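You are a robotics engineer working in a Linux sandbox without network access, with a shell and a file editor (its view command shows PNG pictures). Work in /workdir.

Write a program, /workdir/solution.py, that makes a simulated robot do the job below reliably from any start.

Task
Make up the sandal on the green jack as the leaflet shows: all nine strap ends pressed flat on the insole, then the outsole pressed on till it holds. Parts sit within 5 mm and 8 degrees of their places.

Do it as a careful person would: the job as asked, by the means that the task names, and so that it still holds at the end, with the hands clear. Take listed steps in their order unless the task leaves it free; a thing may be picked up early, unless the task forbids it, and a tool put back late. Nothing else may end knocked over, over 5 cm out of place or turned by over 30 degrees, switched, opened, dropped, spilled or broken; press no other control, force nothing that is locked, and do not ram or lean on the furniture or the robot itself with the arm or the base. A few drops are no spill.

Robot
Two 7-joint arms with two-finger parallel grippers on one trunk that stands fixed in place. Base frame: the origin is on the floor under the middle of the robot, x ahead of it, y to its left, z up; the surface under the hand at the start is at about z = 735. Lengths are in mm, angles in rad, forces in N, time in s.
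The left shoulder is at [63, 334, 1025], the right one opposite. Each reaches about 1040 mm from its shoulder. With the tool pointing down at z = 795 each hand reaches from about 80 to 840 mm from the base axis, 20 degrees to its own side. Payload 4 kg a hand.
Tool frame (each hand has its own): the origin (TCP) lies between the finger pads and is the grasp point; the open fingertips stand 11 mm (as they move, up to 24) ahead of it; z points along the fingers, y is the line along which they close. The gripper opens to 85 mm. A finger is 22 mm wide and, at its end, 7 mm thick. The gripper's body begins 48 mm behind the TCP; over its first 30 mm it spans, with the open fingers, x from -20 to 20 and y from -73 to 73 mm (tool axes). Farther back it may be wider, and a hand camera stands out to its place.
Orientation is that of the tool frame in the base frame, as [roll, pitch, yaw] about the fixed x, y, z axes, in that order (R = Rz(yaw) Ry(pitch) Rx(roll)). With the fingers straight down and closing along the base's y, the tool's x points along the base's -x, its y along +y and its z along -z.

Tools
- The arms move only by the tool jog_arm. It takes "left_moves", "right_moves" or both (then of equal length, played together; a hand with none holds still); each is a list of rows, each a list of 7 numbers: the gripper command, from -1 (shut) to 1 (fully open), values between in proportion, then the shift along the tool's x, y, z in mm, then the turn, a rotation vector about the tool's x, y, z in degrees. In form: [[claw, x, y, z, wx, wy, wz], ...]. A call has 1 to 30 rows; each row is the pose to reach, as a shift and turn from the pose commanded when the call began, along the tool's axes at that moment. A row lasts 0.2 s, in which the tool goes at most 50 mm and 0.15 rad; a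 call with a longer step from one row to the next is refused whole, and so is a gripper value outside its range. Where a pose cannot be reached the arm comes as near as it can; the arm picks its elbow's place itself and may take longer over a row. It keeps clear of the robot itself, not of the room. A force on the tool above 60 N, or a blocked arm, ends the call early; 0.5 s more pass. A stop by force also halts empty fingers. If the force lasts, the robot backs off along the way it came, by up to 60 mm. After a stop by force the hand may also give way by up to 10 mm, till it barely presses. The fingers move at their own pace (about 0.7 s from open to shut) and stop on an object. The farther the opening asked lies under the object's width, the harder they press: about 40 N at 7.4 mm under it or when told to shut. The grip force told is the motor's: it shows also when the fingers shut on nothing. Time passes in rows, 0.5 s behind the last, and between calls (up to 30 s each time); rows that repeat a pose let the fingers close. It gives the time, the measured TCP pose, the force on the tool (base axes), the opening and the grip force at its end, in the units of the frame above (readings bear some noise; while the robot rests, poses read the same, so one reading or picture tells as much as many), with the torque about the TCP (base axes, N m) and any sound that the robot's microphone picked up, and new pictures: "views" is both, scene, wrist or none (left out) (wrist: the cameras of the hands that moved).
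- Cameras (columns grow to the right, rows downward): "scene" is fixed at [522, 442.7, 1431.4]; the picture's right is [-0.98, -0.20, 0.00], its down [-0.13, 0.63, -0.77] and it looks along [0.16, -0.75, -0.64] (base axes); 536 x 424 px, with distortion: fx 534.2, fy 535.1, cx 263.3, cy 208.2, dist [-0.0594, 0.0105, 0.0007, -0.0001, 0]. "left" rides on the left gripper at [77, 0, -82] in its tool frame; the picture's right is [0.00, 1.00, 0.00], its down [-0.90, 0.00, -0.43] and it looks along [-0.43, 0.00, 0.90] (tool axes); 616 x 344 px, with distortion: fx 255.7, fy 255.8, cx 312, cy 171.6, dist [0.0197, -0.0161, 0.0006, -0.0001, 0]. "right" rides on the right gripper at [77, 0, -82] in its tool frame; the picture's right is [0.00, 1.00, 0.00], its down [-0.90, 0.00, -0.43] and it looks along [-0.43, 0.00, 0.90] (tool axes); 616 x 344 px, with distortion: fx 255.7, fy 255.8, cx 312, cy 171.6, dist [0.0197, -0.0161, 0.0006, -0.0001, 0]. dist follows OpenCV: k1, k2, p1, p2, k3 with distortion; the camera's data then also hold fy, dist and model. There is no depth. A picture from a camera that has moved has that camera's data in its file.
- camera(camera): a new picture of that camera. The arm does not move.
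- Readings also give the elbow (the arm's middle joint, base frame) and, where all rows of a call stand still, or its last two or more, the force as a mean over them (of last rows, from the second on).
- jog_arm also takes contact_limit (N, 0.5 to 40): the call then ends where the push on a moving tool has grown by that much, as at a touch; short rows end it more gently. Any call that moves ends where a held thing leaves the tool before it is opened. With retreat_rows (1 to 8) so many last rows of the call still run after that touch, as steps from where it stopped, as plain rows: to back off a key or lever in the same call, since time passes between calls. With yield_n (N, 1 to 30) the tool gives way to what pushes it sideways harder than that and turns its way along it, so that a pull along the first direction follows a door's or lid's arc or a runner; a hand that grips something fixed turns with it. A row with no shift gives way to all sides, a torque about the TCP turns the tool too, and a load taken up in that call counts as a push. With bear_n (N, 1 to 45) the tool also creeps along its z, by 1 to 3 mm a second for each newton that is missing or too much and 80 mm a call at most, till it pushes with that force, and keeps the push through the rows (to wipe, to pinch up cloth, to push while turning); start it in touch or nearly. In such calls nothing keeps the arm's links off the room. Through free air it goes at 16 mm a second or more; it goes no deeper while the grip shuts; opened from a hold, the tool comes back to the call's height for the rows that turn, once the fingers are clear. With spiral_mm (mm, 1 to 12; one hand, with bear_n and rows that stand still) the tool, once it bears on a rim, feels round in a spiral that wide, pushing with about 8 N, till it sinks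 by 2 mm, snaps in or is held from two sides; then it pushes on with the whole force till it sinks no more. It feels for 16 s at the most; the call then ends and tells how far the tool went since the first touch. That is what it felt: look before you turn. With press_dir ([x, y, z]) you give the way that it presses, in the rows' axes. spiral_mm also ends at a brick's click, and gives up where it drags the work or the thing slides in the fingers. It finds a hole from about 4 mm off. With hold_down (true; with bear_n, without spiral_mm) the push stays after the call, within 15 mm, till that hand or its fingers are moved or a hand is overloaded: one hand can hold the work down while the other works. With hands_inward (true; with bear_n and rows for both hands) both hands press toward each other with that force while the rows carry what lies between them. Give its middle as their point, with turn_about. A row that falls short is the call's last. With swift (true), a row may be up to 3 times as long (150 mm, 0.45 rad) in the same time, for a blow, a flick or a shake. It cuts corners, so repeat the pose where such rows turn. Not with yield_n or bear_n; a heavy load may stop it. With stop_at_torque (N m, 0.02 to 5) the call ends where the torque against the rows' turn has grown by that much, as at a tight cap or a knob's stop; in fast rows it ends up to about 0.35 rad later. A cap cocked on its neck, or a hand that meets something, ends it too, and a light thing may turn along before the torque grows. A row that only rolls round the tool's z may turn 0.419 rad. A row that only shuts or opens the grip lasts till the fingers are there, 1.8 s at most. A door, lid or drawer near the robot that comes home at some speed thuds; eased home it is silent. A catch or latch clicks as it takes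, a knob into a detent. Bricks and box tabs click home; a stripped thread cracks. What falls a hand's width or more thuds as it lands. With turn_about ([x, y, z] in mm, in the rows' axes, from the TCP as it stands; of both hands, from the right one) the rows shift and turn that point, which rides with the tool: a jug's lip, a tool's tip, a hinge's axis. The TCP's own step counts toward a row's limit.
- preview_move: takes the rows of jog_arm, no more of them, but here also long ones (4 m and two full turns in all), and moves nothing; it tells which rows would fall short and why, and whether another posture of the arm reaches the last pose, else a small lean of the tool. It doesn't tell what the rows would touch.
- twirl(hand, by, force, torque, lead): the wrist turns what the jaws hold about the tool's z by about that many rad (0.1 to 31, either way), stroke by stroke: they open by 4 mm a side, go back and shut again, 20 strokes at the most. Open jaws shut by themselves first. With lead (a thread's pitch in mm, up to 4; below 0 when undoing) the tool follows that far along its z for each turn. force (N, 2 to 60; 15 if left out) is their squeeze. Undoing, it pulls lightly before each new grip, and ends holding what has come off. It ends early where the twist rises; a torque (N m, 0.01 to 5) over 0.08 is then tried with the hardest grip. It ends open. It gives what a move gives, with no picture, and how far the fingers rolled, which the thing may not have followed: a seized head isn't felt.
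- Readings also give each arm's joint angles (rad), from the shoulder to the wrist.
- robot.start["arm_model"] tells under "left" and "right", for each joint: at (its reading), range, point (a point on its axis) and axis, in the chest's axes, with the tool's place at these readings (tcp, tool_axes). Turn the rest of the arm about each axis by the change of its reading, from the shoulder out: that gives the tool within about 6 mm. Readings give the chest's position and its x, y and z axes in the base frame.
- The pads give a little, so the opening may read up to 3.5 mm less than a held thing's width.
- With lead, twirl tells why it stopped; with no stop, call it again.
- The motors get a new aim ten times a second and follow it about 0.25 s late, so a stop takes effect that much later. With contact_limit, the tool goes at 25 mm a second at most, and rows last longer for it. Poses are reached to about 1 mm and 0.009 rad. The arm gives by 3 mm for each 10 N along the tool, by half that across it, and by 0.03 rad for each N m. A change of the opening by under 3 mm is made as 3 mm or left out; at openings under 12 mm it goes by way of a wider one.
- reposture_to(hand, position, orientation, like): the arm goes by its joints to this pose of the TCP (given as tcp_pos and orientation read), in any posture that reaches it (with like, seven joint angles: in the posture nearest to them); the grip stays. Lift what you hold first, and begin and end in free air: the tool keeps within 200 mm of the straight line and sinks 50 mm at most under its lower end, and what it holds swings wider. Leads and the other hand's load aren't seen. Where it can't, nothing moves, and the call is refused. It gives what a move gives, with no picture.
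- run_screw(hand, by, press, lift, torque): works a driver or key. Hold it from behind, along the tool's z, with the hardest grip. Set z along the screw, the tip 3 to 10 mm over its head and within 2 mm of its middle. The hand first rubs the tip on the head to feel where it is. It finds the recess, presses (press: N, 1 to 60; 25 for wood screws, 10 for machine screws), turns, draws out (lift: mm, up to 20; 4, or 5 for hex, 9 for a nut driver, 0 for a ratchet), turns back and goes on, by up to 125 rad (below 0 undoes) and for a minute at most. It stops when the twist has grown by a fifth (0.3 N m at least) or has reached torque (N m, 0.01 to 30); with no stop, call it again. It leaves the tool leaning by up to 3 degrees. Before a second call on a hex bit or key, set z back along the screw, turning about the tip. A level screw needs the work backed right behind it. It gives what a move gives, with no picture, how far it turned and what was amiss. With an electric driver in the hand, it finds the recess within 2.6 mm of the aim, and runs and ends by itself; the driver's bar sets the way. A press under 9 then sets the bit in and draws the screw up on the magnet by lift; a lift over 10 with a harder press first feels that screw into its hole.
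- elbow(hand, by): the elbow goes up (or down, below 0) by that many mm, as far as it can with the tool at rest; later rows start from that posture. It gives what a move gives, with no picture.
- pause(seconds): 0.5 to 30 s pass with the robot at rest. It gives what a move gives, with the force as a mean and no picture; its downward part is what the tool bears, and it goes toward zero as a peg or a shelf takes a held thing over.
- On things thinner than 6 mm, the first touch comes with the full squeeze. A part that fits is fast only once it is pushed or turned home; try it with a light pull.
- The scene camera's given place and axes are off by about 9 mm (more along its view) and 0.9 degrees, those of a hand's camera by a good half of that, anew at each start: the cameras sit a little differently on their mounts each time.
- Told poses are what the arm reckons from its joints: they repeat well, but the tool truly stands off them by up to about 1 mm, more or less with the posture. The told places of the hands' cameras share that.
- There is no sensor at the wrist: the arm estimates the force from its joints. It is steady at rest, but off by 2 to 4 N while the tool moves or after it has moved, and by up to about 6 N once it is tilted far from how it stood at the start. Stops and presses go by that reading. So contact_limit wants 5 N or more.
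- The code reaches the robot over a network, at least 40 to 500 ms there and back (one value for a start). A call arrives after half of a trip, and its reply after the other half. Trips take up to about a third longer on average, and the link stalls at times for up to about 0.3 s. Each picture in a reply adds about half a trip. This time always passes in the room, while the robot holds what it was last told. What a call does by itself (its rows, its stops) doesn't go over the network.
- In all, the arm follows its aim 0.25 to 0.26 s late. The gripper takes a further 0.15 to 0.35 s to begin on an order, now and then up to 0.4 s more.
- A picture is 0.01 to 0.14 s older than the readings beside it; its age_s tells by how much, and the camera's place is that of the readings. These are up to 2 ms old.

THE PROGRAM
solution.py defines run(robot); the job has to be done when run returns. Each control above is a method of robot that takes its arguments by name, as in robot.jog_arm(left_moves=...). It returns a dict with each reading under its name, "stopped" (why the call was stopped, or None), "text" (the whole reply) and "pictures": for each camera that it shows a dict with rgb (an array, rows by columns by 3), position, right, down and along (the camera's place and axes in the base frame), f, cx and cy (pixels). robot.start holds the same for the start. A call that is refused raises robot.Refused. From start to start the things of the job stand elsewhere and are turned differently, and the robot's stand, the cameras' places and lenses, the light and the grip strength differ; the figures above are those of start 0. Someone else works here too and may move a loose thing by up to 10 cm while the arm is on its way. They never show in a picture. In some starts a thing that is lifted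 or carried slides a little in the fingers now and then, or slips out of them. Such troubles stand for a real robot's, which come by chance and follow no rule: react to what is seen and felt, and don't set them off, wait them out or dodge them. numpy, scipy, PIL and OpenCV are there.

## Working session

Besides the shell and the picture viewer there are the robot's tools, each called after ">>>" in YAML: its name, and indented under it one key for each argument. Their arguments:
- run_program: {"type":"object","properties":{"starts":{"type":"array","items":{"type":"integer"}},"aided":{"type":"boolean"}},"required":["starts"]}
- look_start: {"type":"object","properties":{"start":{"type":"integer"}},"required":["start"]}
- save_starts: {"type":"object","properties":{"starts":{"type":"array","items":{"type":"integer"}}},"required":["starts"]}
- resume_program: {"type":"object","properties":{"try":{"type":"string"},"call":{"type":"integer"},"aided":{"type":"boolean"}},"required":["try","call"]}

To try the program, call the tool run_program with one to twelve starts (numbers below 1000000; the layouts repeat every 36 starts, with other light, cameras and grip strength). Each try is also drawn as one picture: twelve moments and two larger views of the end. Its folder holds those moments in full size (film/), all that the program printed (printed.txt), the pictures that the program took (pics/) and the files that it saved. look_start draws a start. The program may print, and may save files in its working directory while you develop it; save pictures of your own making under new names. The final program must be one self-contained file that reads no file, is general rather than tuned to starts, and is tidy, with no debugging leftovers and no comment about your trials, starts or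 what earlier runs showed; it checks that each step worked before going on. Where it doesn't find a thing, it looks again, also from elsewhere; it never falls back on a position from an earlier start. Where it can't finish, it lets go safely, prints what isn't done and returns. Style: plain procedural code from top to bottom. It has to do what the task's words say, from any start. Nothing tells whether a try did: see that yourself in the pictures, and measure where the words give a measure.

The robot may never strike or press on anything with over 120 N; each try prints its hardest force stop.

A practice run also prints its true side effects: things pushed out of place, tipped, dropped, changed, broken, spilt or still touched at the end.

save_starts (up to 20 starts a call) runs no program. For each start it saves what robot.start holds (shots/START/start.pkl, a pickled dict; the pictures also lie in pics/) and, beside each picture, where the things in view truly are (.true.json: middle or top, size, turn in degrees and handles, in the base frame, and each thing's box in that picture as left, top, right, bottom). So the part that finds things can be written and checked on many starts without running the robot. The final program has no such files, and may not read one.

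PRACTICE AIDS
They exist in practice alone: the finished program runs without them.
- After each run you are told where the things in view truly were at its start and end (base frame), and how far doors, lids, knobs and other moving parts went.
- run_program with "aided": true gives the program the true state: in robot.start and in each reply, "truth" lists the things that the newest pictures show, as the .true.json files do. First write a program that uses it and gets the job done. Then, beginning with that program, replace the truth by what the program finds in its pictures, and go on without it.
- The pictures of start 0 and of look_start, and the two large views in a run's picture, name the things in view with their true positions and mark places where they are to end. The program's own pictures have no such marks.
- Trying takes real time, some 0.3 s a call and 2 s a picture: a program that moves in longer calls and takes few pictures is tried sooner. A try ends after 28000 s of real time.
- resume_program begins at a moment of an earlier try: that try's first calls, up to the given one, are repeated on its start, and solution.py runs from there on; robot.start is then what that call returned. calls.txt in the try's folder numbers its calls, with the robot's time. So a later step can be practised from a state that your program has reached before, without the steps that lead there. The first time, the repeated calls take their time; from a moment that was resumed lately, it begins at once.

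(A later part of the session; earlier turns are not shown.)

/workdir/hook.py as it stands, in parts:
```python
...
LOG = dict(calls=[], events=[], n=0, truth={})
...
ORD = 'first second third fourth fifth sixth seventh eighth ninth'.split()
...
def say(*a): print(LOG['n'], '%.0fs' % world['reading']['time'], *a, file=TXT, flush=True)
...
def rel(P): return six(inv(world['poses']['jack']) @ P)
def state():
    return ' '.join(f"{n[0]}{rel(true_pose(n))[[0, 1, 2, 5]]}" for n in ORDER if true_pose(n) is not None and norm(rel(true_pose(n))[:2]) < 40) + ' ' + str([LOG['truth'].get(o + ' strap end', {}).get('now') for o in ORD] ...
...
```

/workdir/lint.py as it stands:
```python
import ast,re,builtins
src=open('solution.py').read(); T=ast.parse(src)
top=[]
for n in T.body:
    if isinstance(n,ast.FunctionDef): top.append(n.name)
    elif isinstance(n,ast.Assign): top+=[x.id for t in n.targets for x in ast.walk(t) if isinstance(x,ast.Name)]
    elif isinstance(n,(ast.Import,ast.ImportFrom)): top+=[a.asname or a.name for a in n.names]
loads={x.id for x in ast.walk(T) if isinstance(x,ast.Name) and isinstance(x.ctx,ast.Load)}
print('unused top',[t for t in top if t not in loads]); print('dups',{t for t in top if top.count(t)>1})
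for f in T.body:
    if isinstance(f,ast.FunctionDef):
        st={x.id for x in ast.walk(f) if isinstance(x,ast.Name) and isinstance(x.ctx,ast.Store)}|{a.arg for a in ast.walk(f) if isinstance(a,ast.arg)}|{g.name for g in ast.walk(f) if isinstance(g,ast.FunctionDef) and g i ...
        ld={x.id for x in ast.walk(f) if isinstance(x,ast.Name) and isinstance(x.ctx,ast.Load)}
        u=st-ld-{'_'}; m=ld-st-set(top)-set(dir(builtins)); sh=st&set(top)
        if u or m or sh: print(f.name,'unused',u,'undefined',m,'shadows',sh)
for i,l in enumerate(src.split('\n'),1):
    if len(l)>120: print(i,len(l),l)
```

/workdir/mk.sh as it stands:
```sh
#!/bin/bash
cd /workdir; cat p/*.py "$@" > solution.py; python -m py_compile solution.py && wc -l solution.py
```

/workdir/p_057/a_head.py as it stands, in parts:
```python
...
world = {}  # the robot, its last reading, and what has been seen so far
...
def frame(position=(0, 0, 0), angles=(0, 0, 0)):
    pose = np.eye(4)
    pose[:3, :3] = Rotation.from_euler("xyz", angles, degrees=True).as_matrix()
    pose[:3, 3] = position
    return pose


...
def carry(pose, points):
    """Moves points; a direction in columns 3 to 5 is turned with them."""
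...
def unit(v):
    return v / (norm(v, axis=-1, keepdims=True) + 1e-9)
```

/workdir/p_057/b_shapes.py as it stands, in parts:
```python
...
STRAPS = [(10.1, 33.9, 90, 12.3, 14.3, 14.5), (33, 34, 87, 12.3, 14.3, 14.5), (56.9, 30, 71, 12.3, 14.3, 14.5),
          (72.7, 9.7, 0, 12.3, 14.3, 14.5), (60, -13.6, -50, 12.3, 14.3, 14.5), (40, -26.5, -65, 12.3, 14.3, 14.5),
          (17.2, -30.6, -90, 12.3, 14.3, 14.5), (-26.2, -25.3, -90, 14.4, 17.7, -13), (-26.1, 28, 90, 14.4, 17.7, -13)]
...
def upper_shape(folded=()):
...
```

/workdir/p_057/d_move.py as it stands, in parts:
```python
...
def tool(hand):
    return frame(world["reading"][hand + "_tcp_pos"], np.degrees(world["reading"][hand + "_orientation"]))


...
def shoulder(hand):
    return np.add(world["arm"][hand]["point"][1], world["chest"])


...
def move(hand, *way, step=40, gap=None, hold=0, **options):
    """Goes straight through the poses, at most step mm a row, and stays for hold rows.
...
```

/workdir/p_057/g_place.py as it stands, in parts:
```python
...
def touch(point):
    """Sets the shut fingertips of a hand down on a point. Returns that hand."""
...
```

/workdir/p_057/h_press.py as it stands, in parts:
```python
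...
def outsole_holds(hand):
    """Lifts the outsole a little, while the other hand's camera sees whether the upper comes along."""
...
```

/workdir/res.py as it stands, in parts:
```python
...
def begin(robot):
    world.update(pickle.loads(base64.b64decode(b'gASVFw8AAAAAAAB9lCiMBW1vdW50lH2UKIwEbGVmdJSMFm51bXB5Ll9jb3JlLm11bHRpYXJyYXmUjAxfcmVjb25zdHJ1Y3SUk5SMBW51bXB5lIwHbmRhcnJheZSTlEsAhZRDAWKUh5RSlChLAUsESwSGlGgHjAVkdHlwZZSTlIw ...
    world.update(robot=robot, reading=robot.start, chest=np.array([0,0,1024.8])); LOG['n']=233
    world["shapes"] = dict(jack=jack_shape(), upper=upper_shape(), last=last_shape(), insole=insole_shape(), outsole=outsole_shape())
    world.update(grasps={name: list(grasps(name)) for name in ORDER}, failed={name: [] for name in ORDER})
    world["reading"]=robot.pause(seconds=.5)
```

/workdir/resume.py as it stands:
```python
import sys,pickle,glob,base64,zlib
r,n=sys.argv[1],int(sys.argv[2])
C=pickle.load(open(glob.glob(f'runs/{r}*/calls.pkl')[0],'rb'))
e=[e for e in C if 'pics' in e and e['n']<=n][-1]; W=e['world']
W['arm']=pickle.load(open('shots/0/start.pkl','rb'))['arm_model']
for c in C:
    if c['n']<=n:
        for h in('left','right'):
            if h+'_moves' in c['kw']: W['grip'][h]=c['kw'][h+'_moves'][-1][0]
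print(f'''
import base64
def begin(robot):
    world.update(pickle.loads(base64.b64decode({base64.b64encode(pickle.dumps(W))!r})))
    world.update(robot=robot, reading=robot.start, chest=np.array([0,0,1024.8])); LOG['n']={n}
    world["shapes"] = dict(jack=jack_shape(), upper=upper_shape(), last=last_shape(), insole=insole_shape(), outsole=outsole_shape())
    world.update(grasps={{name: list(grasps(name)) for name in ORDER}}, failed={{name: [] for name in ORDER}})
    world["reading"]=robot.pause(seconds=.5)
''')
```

View /workdir/v/a.png

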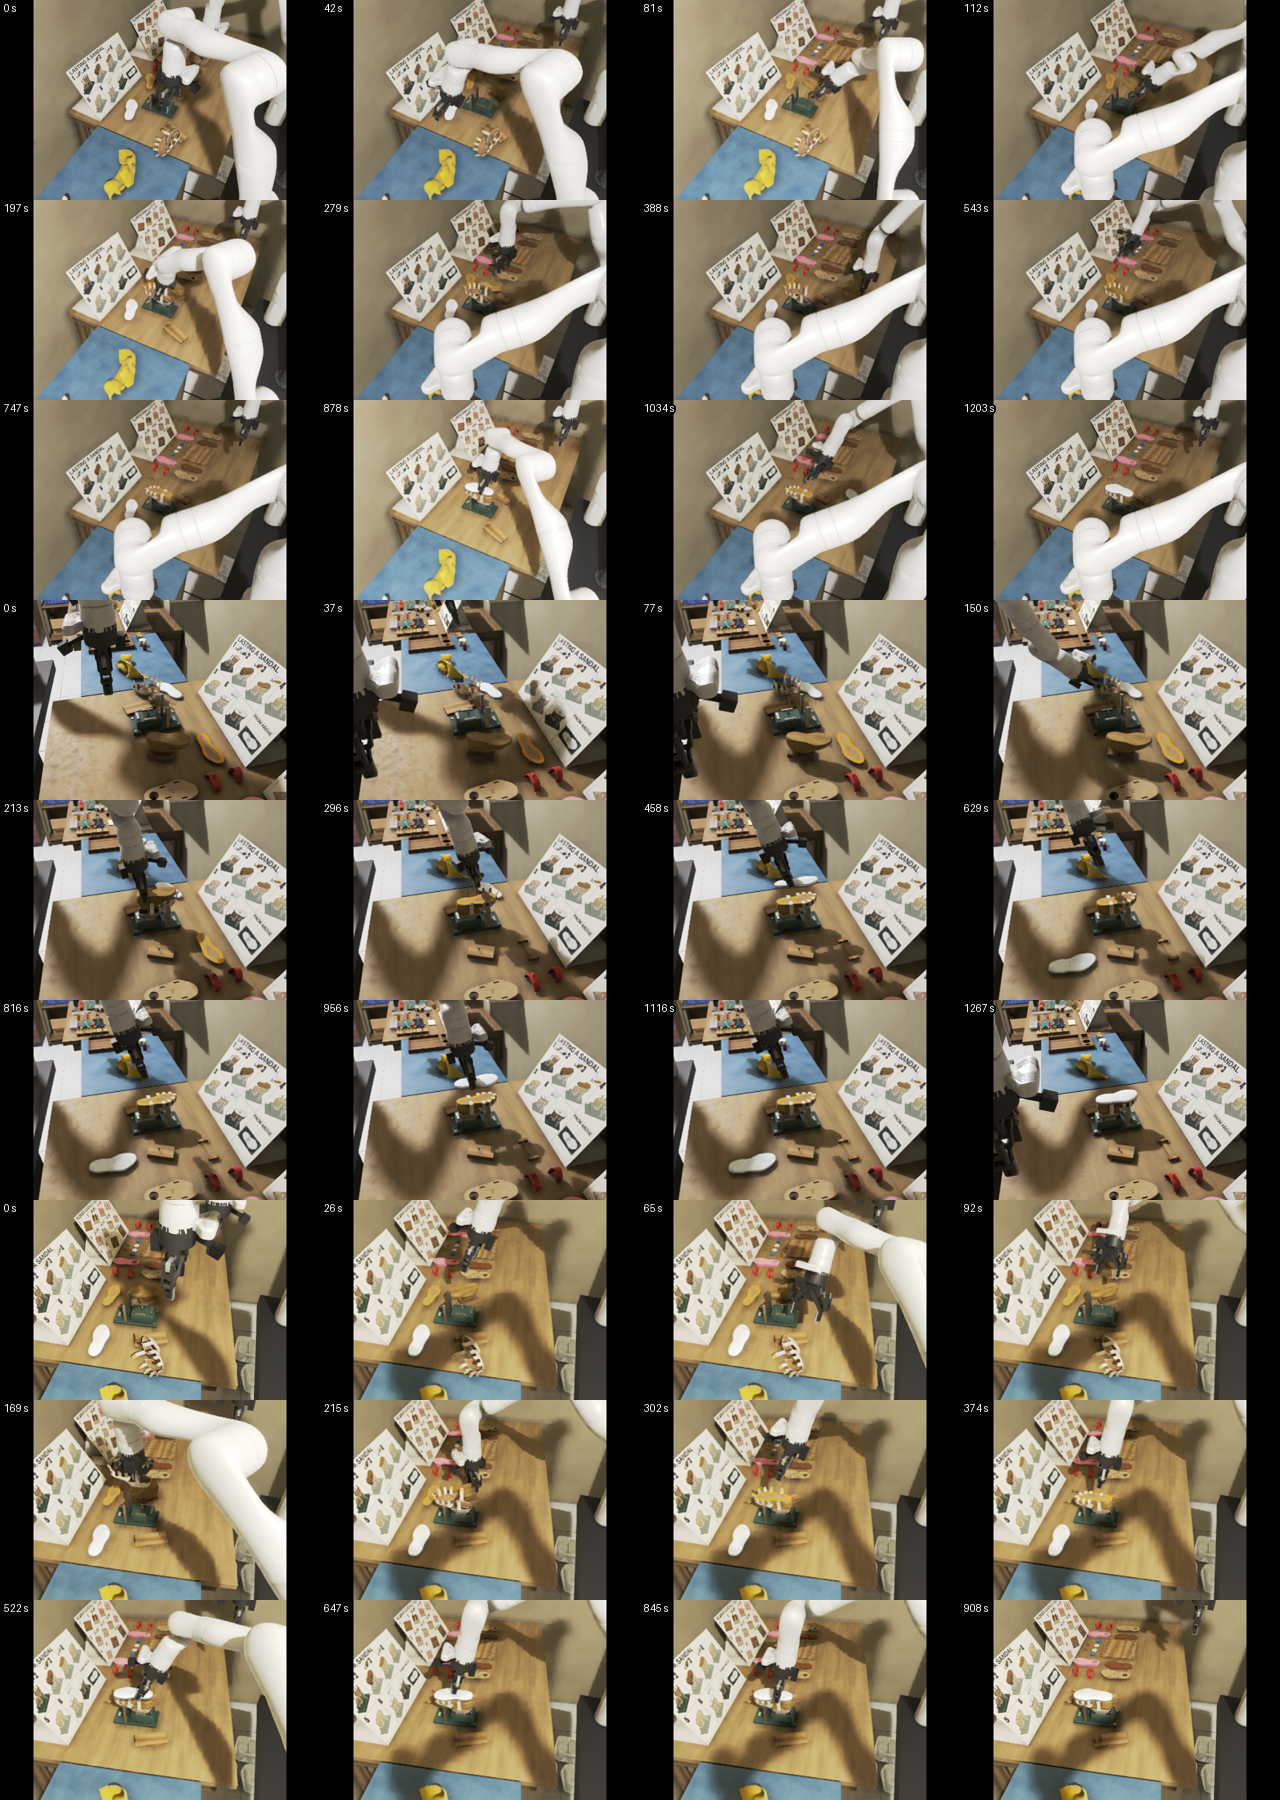

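```bash
cd /workdir && python resume.py 056_start5011 284 > res.py && cat > x.py <<'E'

def peek(tag):
    world['robot'].camera(camera='scene'); h=world['H']
    say('PEEK', tag, state()[:-46], [LOG['truth'].get(o + ' strap end', {}).get('now') for o in ORD[7:]], rel(tool(h))[:3], world['reading'][h+'_force'])
def _run(robot):
    begin(robot); world['sideways']=0.2; world['shapes']['upper']=upper_shape(STRAPS)
    pose = world["poses"]["outsole"]
    cross = carry(pose, (-12, 0, 7))
    hand = world['H'] = touch(cross); peek('touch')
    down = dict(bear_n=7, press_dir=(-tool(hand)[2, :3]).tolist())
    move(hand, hold=8, **down); peek('bear')
    for y in (2.5, -5, 2.5):
        move(hand, frame(y * pose[:3, 1]) @ tool(hand), step=0.7, **down); peek(y)
    push = unit(0.3 * unit((shoulder(hand) - cross) * (1, 1, 0)) - (0, 0, 1))
    move(hand, hold=29, bear_n=45, press_dir=(push @ tool(hand)[:3, :3]).tolist()); peek('pressed')
    move(hand, frame(-55 * push) @ tool(hand), step=10); peek('off')
    outsole_holds(hand)
E
./mk.sh hook.py res.py x.py
```

```text
1710 solution.py
```

>>> resume_program:
  try: "056_start5011"
  call: 284
  aided: true

```text
start 5011: the program ran to its end; ended at 569 s after 38 calls; force stops 0; side effects: none; picture: runs/058_start5011/film.png
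truly, at the start (base frame, mm): moulded upper middle [586.0, 19.0, 769.0], turned -18.0 degrees; drilled last middle [590.0, -352.0, 786.0], turned -24.0 degrees; cemented insole middle [745.0, -393.0, 749.0], turned -98.0 degrees; filled outsole middle [753.0, -89.0, 742.0], turned -81.0 degrees; ninth strap end middle [572.0, 59.0, 811.0], turned to 125.0 degrees (shut 0.0, open 125.0); eighth strap end middle [552.0, -2.0, 811.0], turned to 125.0 degrees (shut 0.0, open 125.0); left footbed middle [554.0, -502.0, 750.0], turned -4.0 degrees; peg block middle [568.0, -343.0, 753.0], turned -24.0 degrees; rib rest middle [554.0, -501.0, 741.0], turned -4.0 degrees; first strap end middle [608.0, 52.0, 810.0], turned to 125.0 degrees (shut 0.0, open 125.0); seventh strap end middle [592.0, -19.0, 810.0], turned to 125.0 degrees (shut 0.0, open 125.0); second strap end middle [630.0, 45.0, 810.0], turned to 125.0 degrees (shut 0.0, open 125.0); sixth strap end middle [617.0, -23.0, 810.0], turned to 125.0 degrees (shut 0.0, open 125.0); third strap end middle [652.0, 33.0, 810.0], turned to 125.0 degrees (shut 0.0, open 125.0); fifth strap end middle [641.0, -16.0, 810.0], turned to 125.0 degrees (shut 0.0, open 125.0); fourth strap end middle [663.0, 4.0, 810.0], turned to 125.0 degrees (shut 0.0, open 125.0)
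truly, at the end (base frame, mm): moulded upper middle [613.0, -207.0, 819.0], turned -4.0 degrees; drilled last middle [611.0, -205.0, 816.0], turned -4.0 degrees; cemented insole middle [613.0, -203.0, 850.0], turned -4.0 degrees; filled outsole middle [613.0, -204.0, 862.0], turned -4.0 degrees; ninth strap end middle [588.0, -186.0, 854.0], turned to -0.0 degrees (shut 0.0, open 125.0); first strap end middle [625.0, -181.0, 854.0], turned to 0.2 degrees (shut 0.0, open 125.0); second strap end middle [647.0, -183.0, 854.0], turned to 0.2 degrees (shut 0.0, open 125.0); third strap end middle [669.0, -188.0, 854.0], turned to 0.2 degrees (shut 0.0, open 125.0); peg block middle [568.0, -343.0, 753.0], turned -24.0 degrees; toe rest middle [606.0, -66.0, 753.0], turned 4.0 degrees; rib rest middle [745.0, -393.0, 741.0], turned -98.0 degrees; left footbed middle [554.0, -502.0, 750.0], turned -4.0 degrees; leaflet middle [926.0, -223.0, 868.0], turned -94.0 degrees; rib rest middle [554.0, -501.0, 741.0], turned -4.0 degrees; left toe strap middle [684.0, -506.0, 759.0], turned -4.0 degrees; left instep strap middle [759.0, -509.0, 758.0], turned -4.0 degrees
truly, parts that move: ninth strap end turns from 0 (shut) to 125 (open) degrees: 125 at the start, -2 to 125 on the way, -0 at the end; eighth strap end turns from 0 (shut) to 125 (open) degrees: 125 at the start, -1 to 125 on the way, 0.2 at the end; first strap end turns from 0 (shut) to 125 (open) degrees: 125 at the start, -0.7 to 125 on the way, 0.2 at the end; seventh strap end turns from 0 (shut) to 125 (open) degrees: 125 at the start, -0.6 to 125 on the way, 0.2 at the end; second strap end turns from 0 (shut) to 125 (open) degrees: 125 at the start, -0.5 to 125 on the way, 0.2 at the end; sixth strap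 end turns from 0 (shut) to 125 (open) degrees: 125 at the start, -0.8 to 125 on the way, 0.2 at the end; third strap end turns from 0 (shut) to 125 (open) degrees: 125 at the start, -0.3 to 125 on the way, 0.2 at the end; fifth strap end turns from 0 (shut) to 125 (open) degrees: 125 at the start, -0.6 to 125 on the way, 0.2 at the end
```

```bash
cd /workdir && d=$(ls -d runs/* | tail -1); echo $d; grep -E "PEEK|HOLDS|measure" $d/log.txt | awk '{$1=$1};1' | cut -c1-220
```

```text
runs/058_start5011
290 514s PEEK touch u[ 6.2 -2.4 85.1 0.1] l[ 3.9 -0.6 81.7 0.3] i[ 4.8 0.5 115.7 0.3] o[ 4.8 0.5 126.7 0.3] [0.2, -0.7] [ -1.3 1.9 160.7] [2.2, 0.7, 0.1]
292 517s PEEK bear u[ 6.9 -2.4 85.1 0.5] l[ 3.9 -0.6 81.7 0.3] i[ 4.8 0.5 115.7 0.3] o[ 4.8 0.5 126.7 0.3] [0.2, -2.0] [ -1. 2.1 160.3] [1.3, 1.2, 6.7]
294 519s PEEK 2.5 u[ 7. -2.3 85.3 0. ] l[ 3.8 0.4 82.7 0.3] i[ 4.8 1.5 115.7 0.3] o[ 5.8 1.6 126.7 0.3] [0.2, -2.0] [ -0.7 3.4 160.4] [0.2, 0.2, 6.9]
296 521s PEEK -5 u[ 7. -2.6 85.3 0.2] l[ 3.9 -0.6 82.7 0.3] i[ 4.9 -0.5 115.7 0.3] o[ 4.9 -0.5 126.7 0.3] [0.2, -2.0] [ -1. 1.5 160.2] [1.7, 3.3, 6.4]
298 523s PEEK 2.5 u[ 7. -2.4 85.3 0.2] l[ 3.9 -0.6 81.7 0.3] i[ 4.8 0.5 115.7 0.3] o[ 5.8 0.6 126.7 0.3] [0.2, -2.0] [ -1. 2.3 160.3] [0.5, 1.1, 8.0]
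300 530s PEEK pressed u[ 7.1 -2.6 85.1 0. ] l[ 4.9 -0.5 82.7 0.3] i[ 5.8 0.6 115.7 0.3] o[ 5.8 0.6 126.7 0.3] [0.2, -2.0] [ -1.5 1.3 160. ] [-2.7, -1.7, 48.9]
302 532s PEEK off u[ 6.3 -2.4 85.1 0.1] l[ 3.9 -0.6 81.7 0.3] i[ 4.8 0.5 115.7 0.3] o[ 4.8 0.5 127.7 0.3] [0.2, -0.1] [ 6.4 4.7 177.4] [2.0, -1.3, -1.5]
308 541s measure outsole 0.88 rel [ 5.8 1.8 127. 1.5 0.7 0.4] err [ 0.2 1.5 -0.7 1.5 0.7 0. ] tilt 1
322 569s HOLDS False u[ 6.9 -2.3 85. 0.3] l[ 4.7 -0.7 81.7 0.3] i[ 6.5 1.4 115.7 0.3] o[ 6.6 0.4 127.7 0.3] [0.2, 0.2, 0.2, None, None, None, None, None, -0.0]
```

```bash
cd /workdir && ./mk.sh && cmp solution.py final_057.py && echo SAME && python lint.py; wc -l solution.py p/*.py
```

```text
1595 solution.py
SAME
unused top ['run']
dups set()
run unused set() undefined {'trouble'} shadows set()
  1595 solution.py
    65 p/a_head.py
   229 p/b_shapes.py
   346 p/c_see.py
   191 p/d_move.py
   163 p/e_plan.py
   163 p/f_find.py
   290 p/g_place.py
   103 p/h_press.py
    45 p/i_run.py
  3190 total
```

```bash
cd /workdir && cat p/e_plan.py p/h_press.py p/i_run.py
```

```text
# ---------------------------------------------------------------------------- planning
# A grasp tells the tool's pose in a part's frame as it is taken, and as it is held once the pads have turned
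# the part straight; also the openings on the way in and out, the widest one of a sound hold, and how awkward it is.
# A plan is a grasp with the hand that makes it and the seat that the part goes to.

SOLES = ("insole", "outsole")
ORDER = ("upper", "last", *SOLES)
SEATS = {"upper": frame((6.9, -2.0, 84.4)), "last": frame((5.8, 0, 81.5)),
         "insole": frame((5.8, 0, 115.2)), "outsole": frame((5.8, 0, 125.5))}  # on the jack
PIN, LEAFLET = (-25, 0, 0), 218  # the jack's pin, and how far behind the jack the leaflet leans back
# Width between the pads, and the openings on the way in, to let go, and to hold.
JAWS = {"upper": (14.2, 25, 25, 0), "last": (45.9, 64, 56, 0), "insole": (43.5, 60, 54, 0), "outsole": (46, 74, 74, 40)}
SIDEWAYS = (0.2, -0.4, 0.8, 0.2, -0.9, 1.3)  # the soles' shift between the heel straps, for each pressing in turn
TIP_EDGE = (-11, 0, fingertip(0))  # the shut fingertips' edge that is lowest when the hand leans


def flattened(pose):
    return frame((*pose[:2, 3], 0), (0, 0, np.degrees(np.arctan2(pose[1, 0], pose[0, 0]))))


def upside_down(pose):
    return pose[2, 2] < -0.5


def seat_of(name):
    """Where a part belongs. The insole turns with the upper about the pin, and the outsole goes where the
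    insole is. Both go midway between the heel straps, whose tips barely admit the outsole's filler."""
    jack = world["poses"]["jack"]
    seat = jack @ SEATS[name]
    if name not in SOLES:
        return seat
    if name == "insole":
        yaw = np.clip(turn_of(inv(jack) @ world["poses"]["upper"])[2], -4, 4)
        seat = jack @ frame(PIN, (0, 0, yaw)) @ inv(frame(PIN)) @ SEATS[name]
    else:
        seat = raised(flattened(world["poses"]["insole"]), seat[2, 3])
    straps = carry(inv(seat) @ world["poses"]["upper"], [strap_axes(strap)[0] for strap in STRAPS[7:]])
    return seat @ frame((0, np.clip(straps[:, 1].mean() + world["sideways"], -2, 2), 0))


def side_grasp(x, y, z, width, angles, flip):
    """The tool across a part's width, with the point (x, y, z) midway between the pads' lowest corners."""
    roll, pitch, yaw = angles
    pose = frame(angles=(roll, 0, yaw)) @ frame(angles=(0, pitch, 0)) @ pointing_down((0, 0, 0), 180 + flip)
    pad = carry(pose, box_fill(-11, 11, -0.7, 0.7, fingertip(width) - 12, fingertip(width) + 0.7))
    low = pad[pad[:, 2] < pad[:, 2].min() + 6]
    return frame((x - low[:, 0].mean(), y - low[:, 1].mean(), z - low[:, 2].min())) @ pose


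def righting_grasps(name):
    """Grasps round the heel of a last or an upper that has fallen over: each with its roll, the fingertips'
    y and z, and the width there. Taken askew, the last rolls a little between the pads."""
    square, askew = [(180, 1.3, 2, 55)], []
    if name == "last":
        square = [(90, 4, 0, 63), (-90, -5.5, 0, 63), (180, -1, 22, 48)]
        askew = [[(46 * side, -0.8, z, 60), (28 * side, -0.8, 15, 52)] for side in (-1, 1) for z in (4.5, 7)]
    for sections, pitch, flip in product([*zip(square, square), *askew], range(-60, 61, 15), (0, 180)):
        taken, held = [frame((-30, y, z), (roll, 0, 0)) @ side_grasp(0, 0, 0, width, (0, pitch, 0), flip)
                       for roll, y, z, width in sections]
        opening = sections[0][3] + 12
        yield dict(taken=taken, held=held, opening=opening, release=opening, widest=sections[1][3] + 5,
                   cost=7 + (pitch / 30) ** 2 + flip / 120)


def grasps(name):
    width, opening, release = JAWS[name][:3]
    usual = dict(opening=opening, release=release, widest=release - 5)
    if name not in SOLES:
        yield from righting_grasps(name)
    if name == "upper":  # by the two edges of a heel strap
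        for (strap, side), tilt, flip in product(zip(STRAPS[7:], (-1, 1)), range(0, 131, 10), (0, 180)):
            pose = frame((*strap[:2], 18), (-tilt * side, 0, 0)) @ pointing_down((0, 0, 17), 90 * side + flip)
            yield dict(usual, taken=pose, held=pose, cost=abs(tilt - 30) / 20 + flip / 120)
        return
    rolls = [0] if name == "last" else range(-6, 7, 3)
    yaws = {"last": [0], "insole": range(-30, 31, 6), "outsole": range(-18, 19, 6)}[name]
    for roll, pitch, yaw, flip in product(rolls, range(-50, 41, 10), yaws, (0, 180)):
        askew, straight = abs(yaw) > 6, np.clip(yaw, -6, 6)
        x, y, z = {"last": (-48, -1.5, 13 - 0.08 * abs(pitch)),
                   "insole": (-48 + 4 * askew, -1.3, -3.2 - 0.38 * abs(roll) - 0.04 * abs(pitch) - 2.5 * askew),
                   "outsole": (-22, -0.6 - 0.25 * straight, -5.5 + 0.35 * abs(roll))}[name]
        taken = side_grasp(x + 0.45 * abs(yaw - straight), y, z, width, (roll, pitch, yaw), flip)
        held = side_grasp(x, y, z, width, (roll, pitch, straight), flip)
        for face in [frame(), frame((0, -2, 0), (180, 0, 0))][:1 + (name in SOLES)]:
            yield dict(usual, taken=face @ taken, held=face @ held, opening=min(85, opening + 0.45 * abs(yaw)),
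                       cost=(roll / 3) ** 2 + ((pitch + 10) / 25) ** 2 + (yaw / 11) ** 2 + flip / 120)


def drawn_off(pose, distance):
    """The tool's pose drawn off what is between its jaws, as nearly upward as the jaws allow."""
    return frame(distance * unit((0, 0, 1) - pose[2, 1] * pose[:3, 1])) @ pose


def clearance(points, things):
    least = ROOM
    for shape, pose in things:
        cells = (carry(inv(pose), points) + 0.5 - shape["corner"]).astype(int)
        index = np.ravel_multi_index(cells.T, shape["grid"].shape, mode="clip")
        least = min(least, shape["distance"].ravel()[index].min())
    return least


def things_but(*names):
    """The jack and the parts that have been seen, as (shape, pose)."""
    return [(world["shapes"][name], pose) for name, pose in world["poses"].items() if name not in names]


def risk(name, pose, grasp, opening):
    """How near the hand comes to other things as it takes or leaves a part at a pose."""
    hull = hand_hull(opening)
    points = np.vstack([carry(drawn_off(pose @ grasp, back), hull) for back in (0, 12, 25, 45)])
    room = min(clearance(points, things_but(name)), 2 + clearance(points, [(world["shapes"][name], pose)]))
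    if room < 2.5 or points[:, 2].min() < TABLE - 1:
        return np.inf
    beyond = (carry(inv(world["poses"]["jack"]), points) @ (1, 0, -0.3)).max() - LEAFLET
    return (max(0, 7 - room) / 2.5) ** 2 + max(0, beyond / 5) ** 2


def easiest(plans):
    return min(plans, key=lambda plan: plan["cost"])


def plan_for(name, seat, favoured=None):
    """The plan that brings a part from where it is to a seat with most ease; without a hand
    where there is none. Grasps like those that have failed count as harder."""
    pose, ways, options = world["poses"][name], world["grasps"][name], []
    taken, held = [np.array([way[key] for way in ways]) for key in ("taken", "held")]
    costs = np.array([way["cost"] for way in ways])
    for failed in world["failed"][name]:
        costs += 3 * np.exp(-norm(turn_of(inv(failed) @ taken), axis=1) / 20)
    stations = np.stack([pose @ taken, raised(pose, 45) @ taken, seat @ held, raised(seat, 60) @ held], 1)
    downward = np.flatnonzero(stations[:, :, 2, 2].max(1) < -0.1)
    for hand in HANDS:
        totals = costs[downward] + strain(hand, stations[downward]).max(1) - 2 * (hand == favoured)
        options += [(cost, hand, k) for k, cost in zip(downward, totals)]
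    best = dict(cost=np.inf, hand=None)
    for cost, hand, k in sorted(options):
        if cost >= best["cost"]:
            break
        cost += risk(name, pose, taken[k], ways[k]["opening"])
        if cost < best["cost"]:
            cost += risk(name, seat, held[k], ways[k]["release"])
        best = easiest([best, dict(ways[k], cost=cost, hand=hand, seat=seat)])
    return best


def hand_for(name):
    return plan_for(name, world["poses"]["jack"] @ SEATS[name])["hand"] or HANDS[int(world["poses"][name][1, 3] < -50)]


def presser(points):
    """A hand that reaches the points with its shut fingers leaning toward its shoulder, and
    its pose when the fingertips' edge is at the origin."""
    options = []
    for hand, lean in product(HANDS, (15, 22, 30, 38)):
        x, y, _ = np.mean(points, 0) - shoulder(hand)
        pose = frame(angles=(0, -lean, np.degrees(np.arctan2(y, x)))) @ pointing_down((0, 0, 0), 180)
        pose = pose @ frame(np.negative(TIP_EDGE))
        cost = strain(hand, [frame(point) @ pose for point in points]).max()
        options.append((cost + lean / 8 + np.hypot(x, y) / 200, hand, pose))
    return min(options, key=lambda option: option[0])[1:]


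# ---------------------------------------------------------------------------- pressing

def fold(hand, stance, strap, height):
    """Sweeps a strap's end inward with the fingertips and presses it down to a height over its fold."""
    upper, (hinge, out, across) = world["poses"]["upper"], strap_axes(strap)
    out, across = upper[:3, :3] @ out, upper[:3, :3] @ across
    height -= np.interp(hinge[0], (20, 60), (0, 2))  # the last gives a little toward the toe
    hinge = carry(upper, hinge) - 3 * across * (across @ stance[:3, 0])
    tips = carry(stance, hand_hull(0))
    start = (tips[tips[:, 2] < 15] @ -out).max() + 14

    def at(outward, up):
        return frame(hinge + outward * out + (0, 0, up)) @ stance

    return (move(hand, at(start, 24), step=25) and move(hand, at(start, 6), step=8, hold=1)
            and move(hand, at(-8.5, 6), step=5) and move(hand, at(-8.5, height), step=2, hold=3)
            and move(hand, at(-8.5, 24), step=10))


def lies_flat(strap, views):
    """Whether a strap's end covers the insole's yellow rim, and shows its edges there."""
    upper = world["poses"]["upper"]
    spots = carry(upper, strap_axes(strap)[0] + np.outer((0.65, 0.75), strap_end(strap, True)))
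    yellow = np.hstack([colours_at(view, "yellow", spots) for view in views])
    flat, standing = [sum(edge_hits(view, carry(upper, end_edges(strap, way))).sum() for view in views)
                      for way in (True, False)]
    return len(yellow) > 0 and yellow.mean() < 0.4 and flat > 0.7 * standing


def fold_ends():
    """Folds eight ends and then the ninth. Those that spring back are pressed again, deeper."""
    hand, stance = presser([carry(world["poses"]["upper"], strap_axes(strap)[0]) + (20, 0, 24) for strap in STRAPS])
    see_with(hand)
    heights, folded = {strap: [0.5, -1.5, -4, -7] for strap in STRAPS}, []
    while True:
        views = close_views(hand, raised(world["poses"]["upper"], FOLD_Z), 190)
        world["shapes"]["upper"] = upper_shape(folded)
        follow_upper(views)
        folded = [strap for strap in STRAPS if lies_flat(strap, views)]
        if folded == STRAPS:
            world["shapes"]["upper"] = upper_shape(folded)
            return hand
        travel(hand, frame(carry(world["poses"]["upper"], (0, 0, FOLD_Z + 35))) @ stance, gap=0)
        for strap in [strap for strap in STRAPS[:8] if strap not in folded] or STRAPS[8:]:
            if not (heights[strap] and fold(hand, stance, strap, heights[strap].pop(0))):
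                raise RuntimeError(f"strap end {STRAPS.index(strap) + 1} does not stay flat")
            folded.append(strap)


def press_outsole():
    """Bears on the outsole's cross. The arm gives way outward, so the push aims a little inward."""
    cross = carry(world["poses"]["outsole"], (-12, 0, 7))
    hand = touch(cross)
    push = unit(0.3 * unit((shoulder(hand) - cross) * (1, 1, 0)) - (0, 0, 1))
    move(hand, hold=29, bear_n=45, press_dir=(push @ tool(hand)[:3, :3]).tolist())
    move(hand, frame(-55 * push) @ tool(hand), step=10)


def upper_rose(before, after):
    """Whether the upper has moved up between two views from one place."""
    pose = world["poses"]["upper"]
    edges = edges_seen(world["shapes"]["upper"], pose, eye_of(before)[:3, 3], things_but("upper"))[:, :3]
    points = np.vstack([carry(raised(pose, z), edges[edges[:, 2] < VAMP_TOP]) for z in range(-3, 4)])
    old, new = [view["tone"] - cv2.GaussianBlur(view["tone"], (0, 0), 3) for view in (before, after)]
    old = sample(old, project(before, points)[0])
    stayed, rose = [abs(sample(new, project(after, points + (0, 0, rise))[0]) - old).sum() for rise in (0, 5)]
    return stayed > 0.55 * rose


def outsole_holds(hand):
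    """Lifts the outsole a little, while the other hand's camera sees whether the upper comes along."""
    for _ in range(3):
        locate("outsole", hand)
        plan = plan_for("outsole", world["poses"]["outsole"], hand)
        hand = plan["hand"] or other(hand)
        if plan["hand"] and grip("outsole", plan):
            break
    else:
        raise RuntimeError("the outsole could not be gripped to try whether it holds")
    rest, watcher = tool(hand), other(hand)
    before = look(watcher, world["poses"]["upper"][:3, 3], 300, (55 if watcher == "right" else -55, 0, 0))
    move(hand, raised(rest, 7), step=2, hold=3)
    holds = upper_rose(before, snap(watcher))
    move(hand, raised(rest, -1), step=2, hold=1, contact_limit=8)
    let_go(hand, plan["release"])
    park(watcher)
    return holds


def bond():
    """Lays the outsole on and presses it. Tells whether it holds; if not, it is taken off again."""
    hand = hand_for("outsole")
    follow_upper(locate("insole", hand))
    hand = place("outsole", hand)
    distance, angle = apart(flattened(world["poses"]["outsole"]), flattened(seat_of("last")))
    if distance < 4.2 and angle < 6:  # as it takes, the outsole draws the insole along
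        press_outsole()
        if outsole_holds(hand):
            return True
    take_off("outsole", hand)
    return False


# ----------------------------------------------------------------------------- the job

def begin(robot):
    start = robot.start
    world.update(robot=robot, reading=start, arm=start["arm_model"], chest=np.array(start["chest position"]),
                 grip=dict.fromkeys(HANDS, 1.0), held={}, poses={}, mount_error={}, gains={}, sideways=SIDEWAYS[0],
                 grasps={name: list(grasps(name)) for name in ORDER}, failed={name: [] for name in ORDER})
    world["mount"] = {hand: inv(tool(hand)) @ camera_pose(start["pictures"][hand]) for hand in HANDS}
    world["shapes"] = dict(jack=jack_shape(), upper=upper_shape(), last=last_shape(), insole=insole_shape(),
                           outsole=outsole_shape())


def clear_off():
    for hand in list(world["held"]):
        put_back(hand)
    for hand in HANDS:
        park(hand)


def run(robot):
    begin(robot)
    to_do = ["upper on the jack", "last on the pin", "insole on the last", "strap ends flat", "outsole pressed on"]
    try:
        find_jack()
        for name in SOLES:
            free_sole(name)
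        for name in ("upper", "last", "insole"):
            place(name, hand_for(name))
            to_do.pop(0)
        for shift in SIDEWAYS:
            world["sideways"] = shift
            hand = fold_ends()
            to_do = to_do[-1:]
            place("insole", hand)
            if bond():
                print("The sandal is made up.")
                break
        else:
            raise RuntimeError("the outsole does not hold")
    except (RuntimeError, robot.Refused) as trouble:
        print(f"Stopped: {trouble}. Not done: {', '.join(to_do)}.")
    try:
        clear_off()
    except (RuntimeError, robot.Refused) as trouble:
        print(f"The hands could not be taken away: {trouble}.")
```

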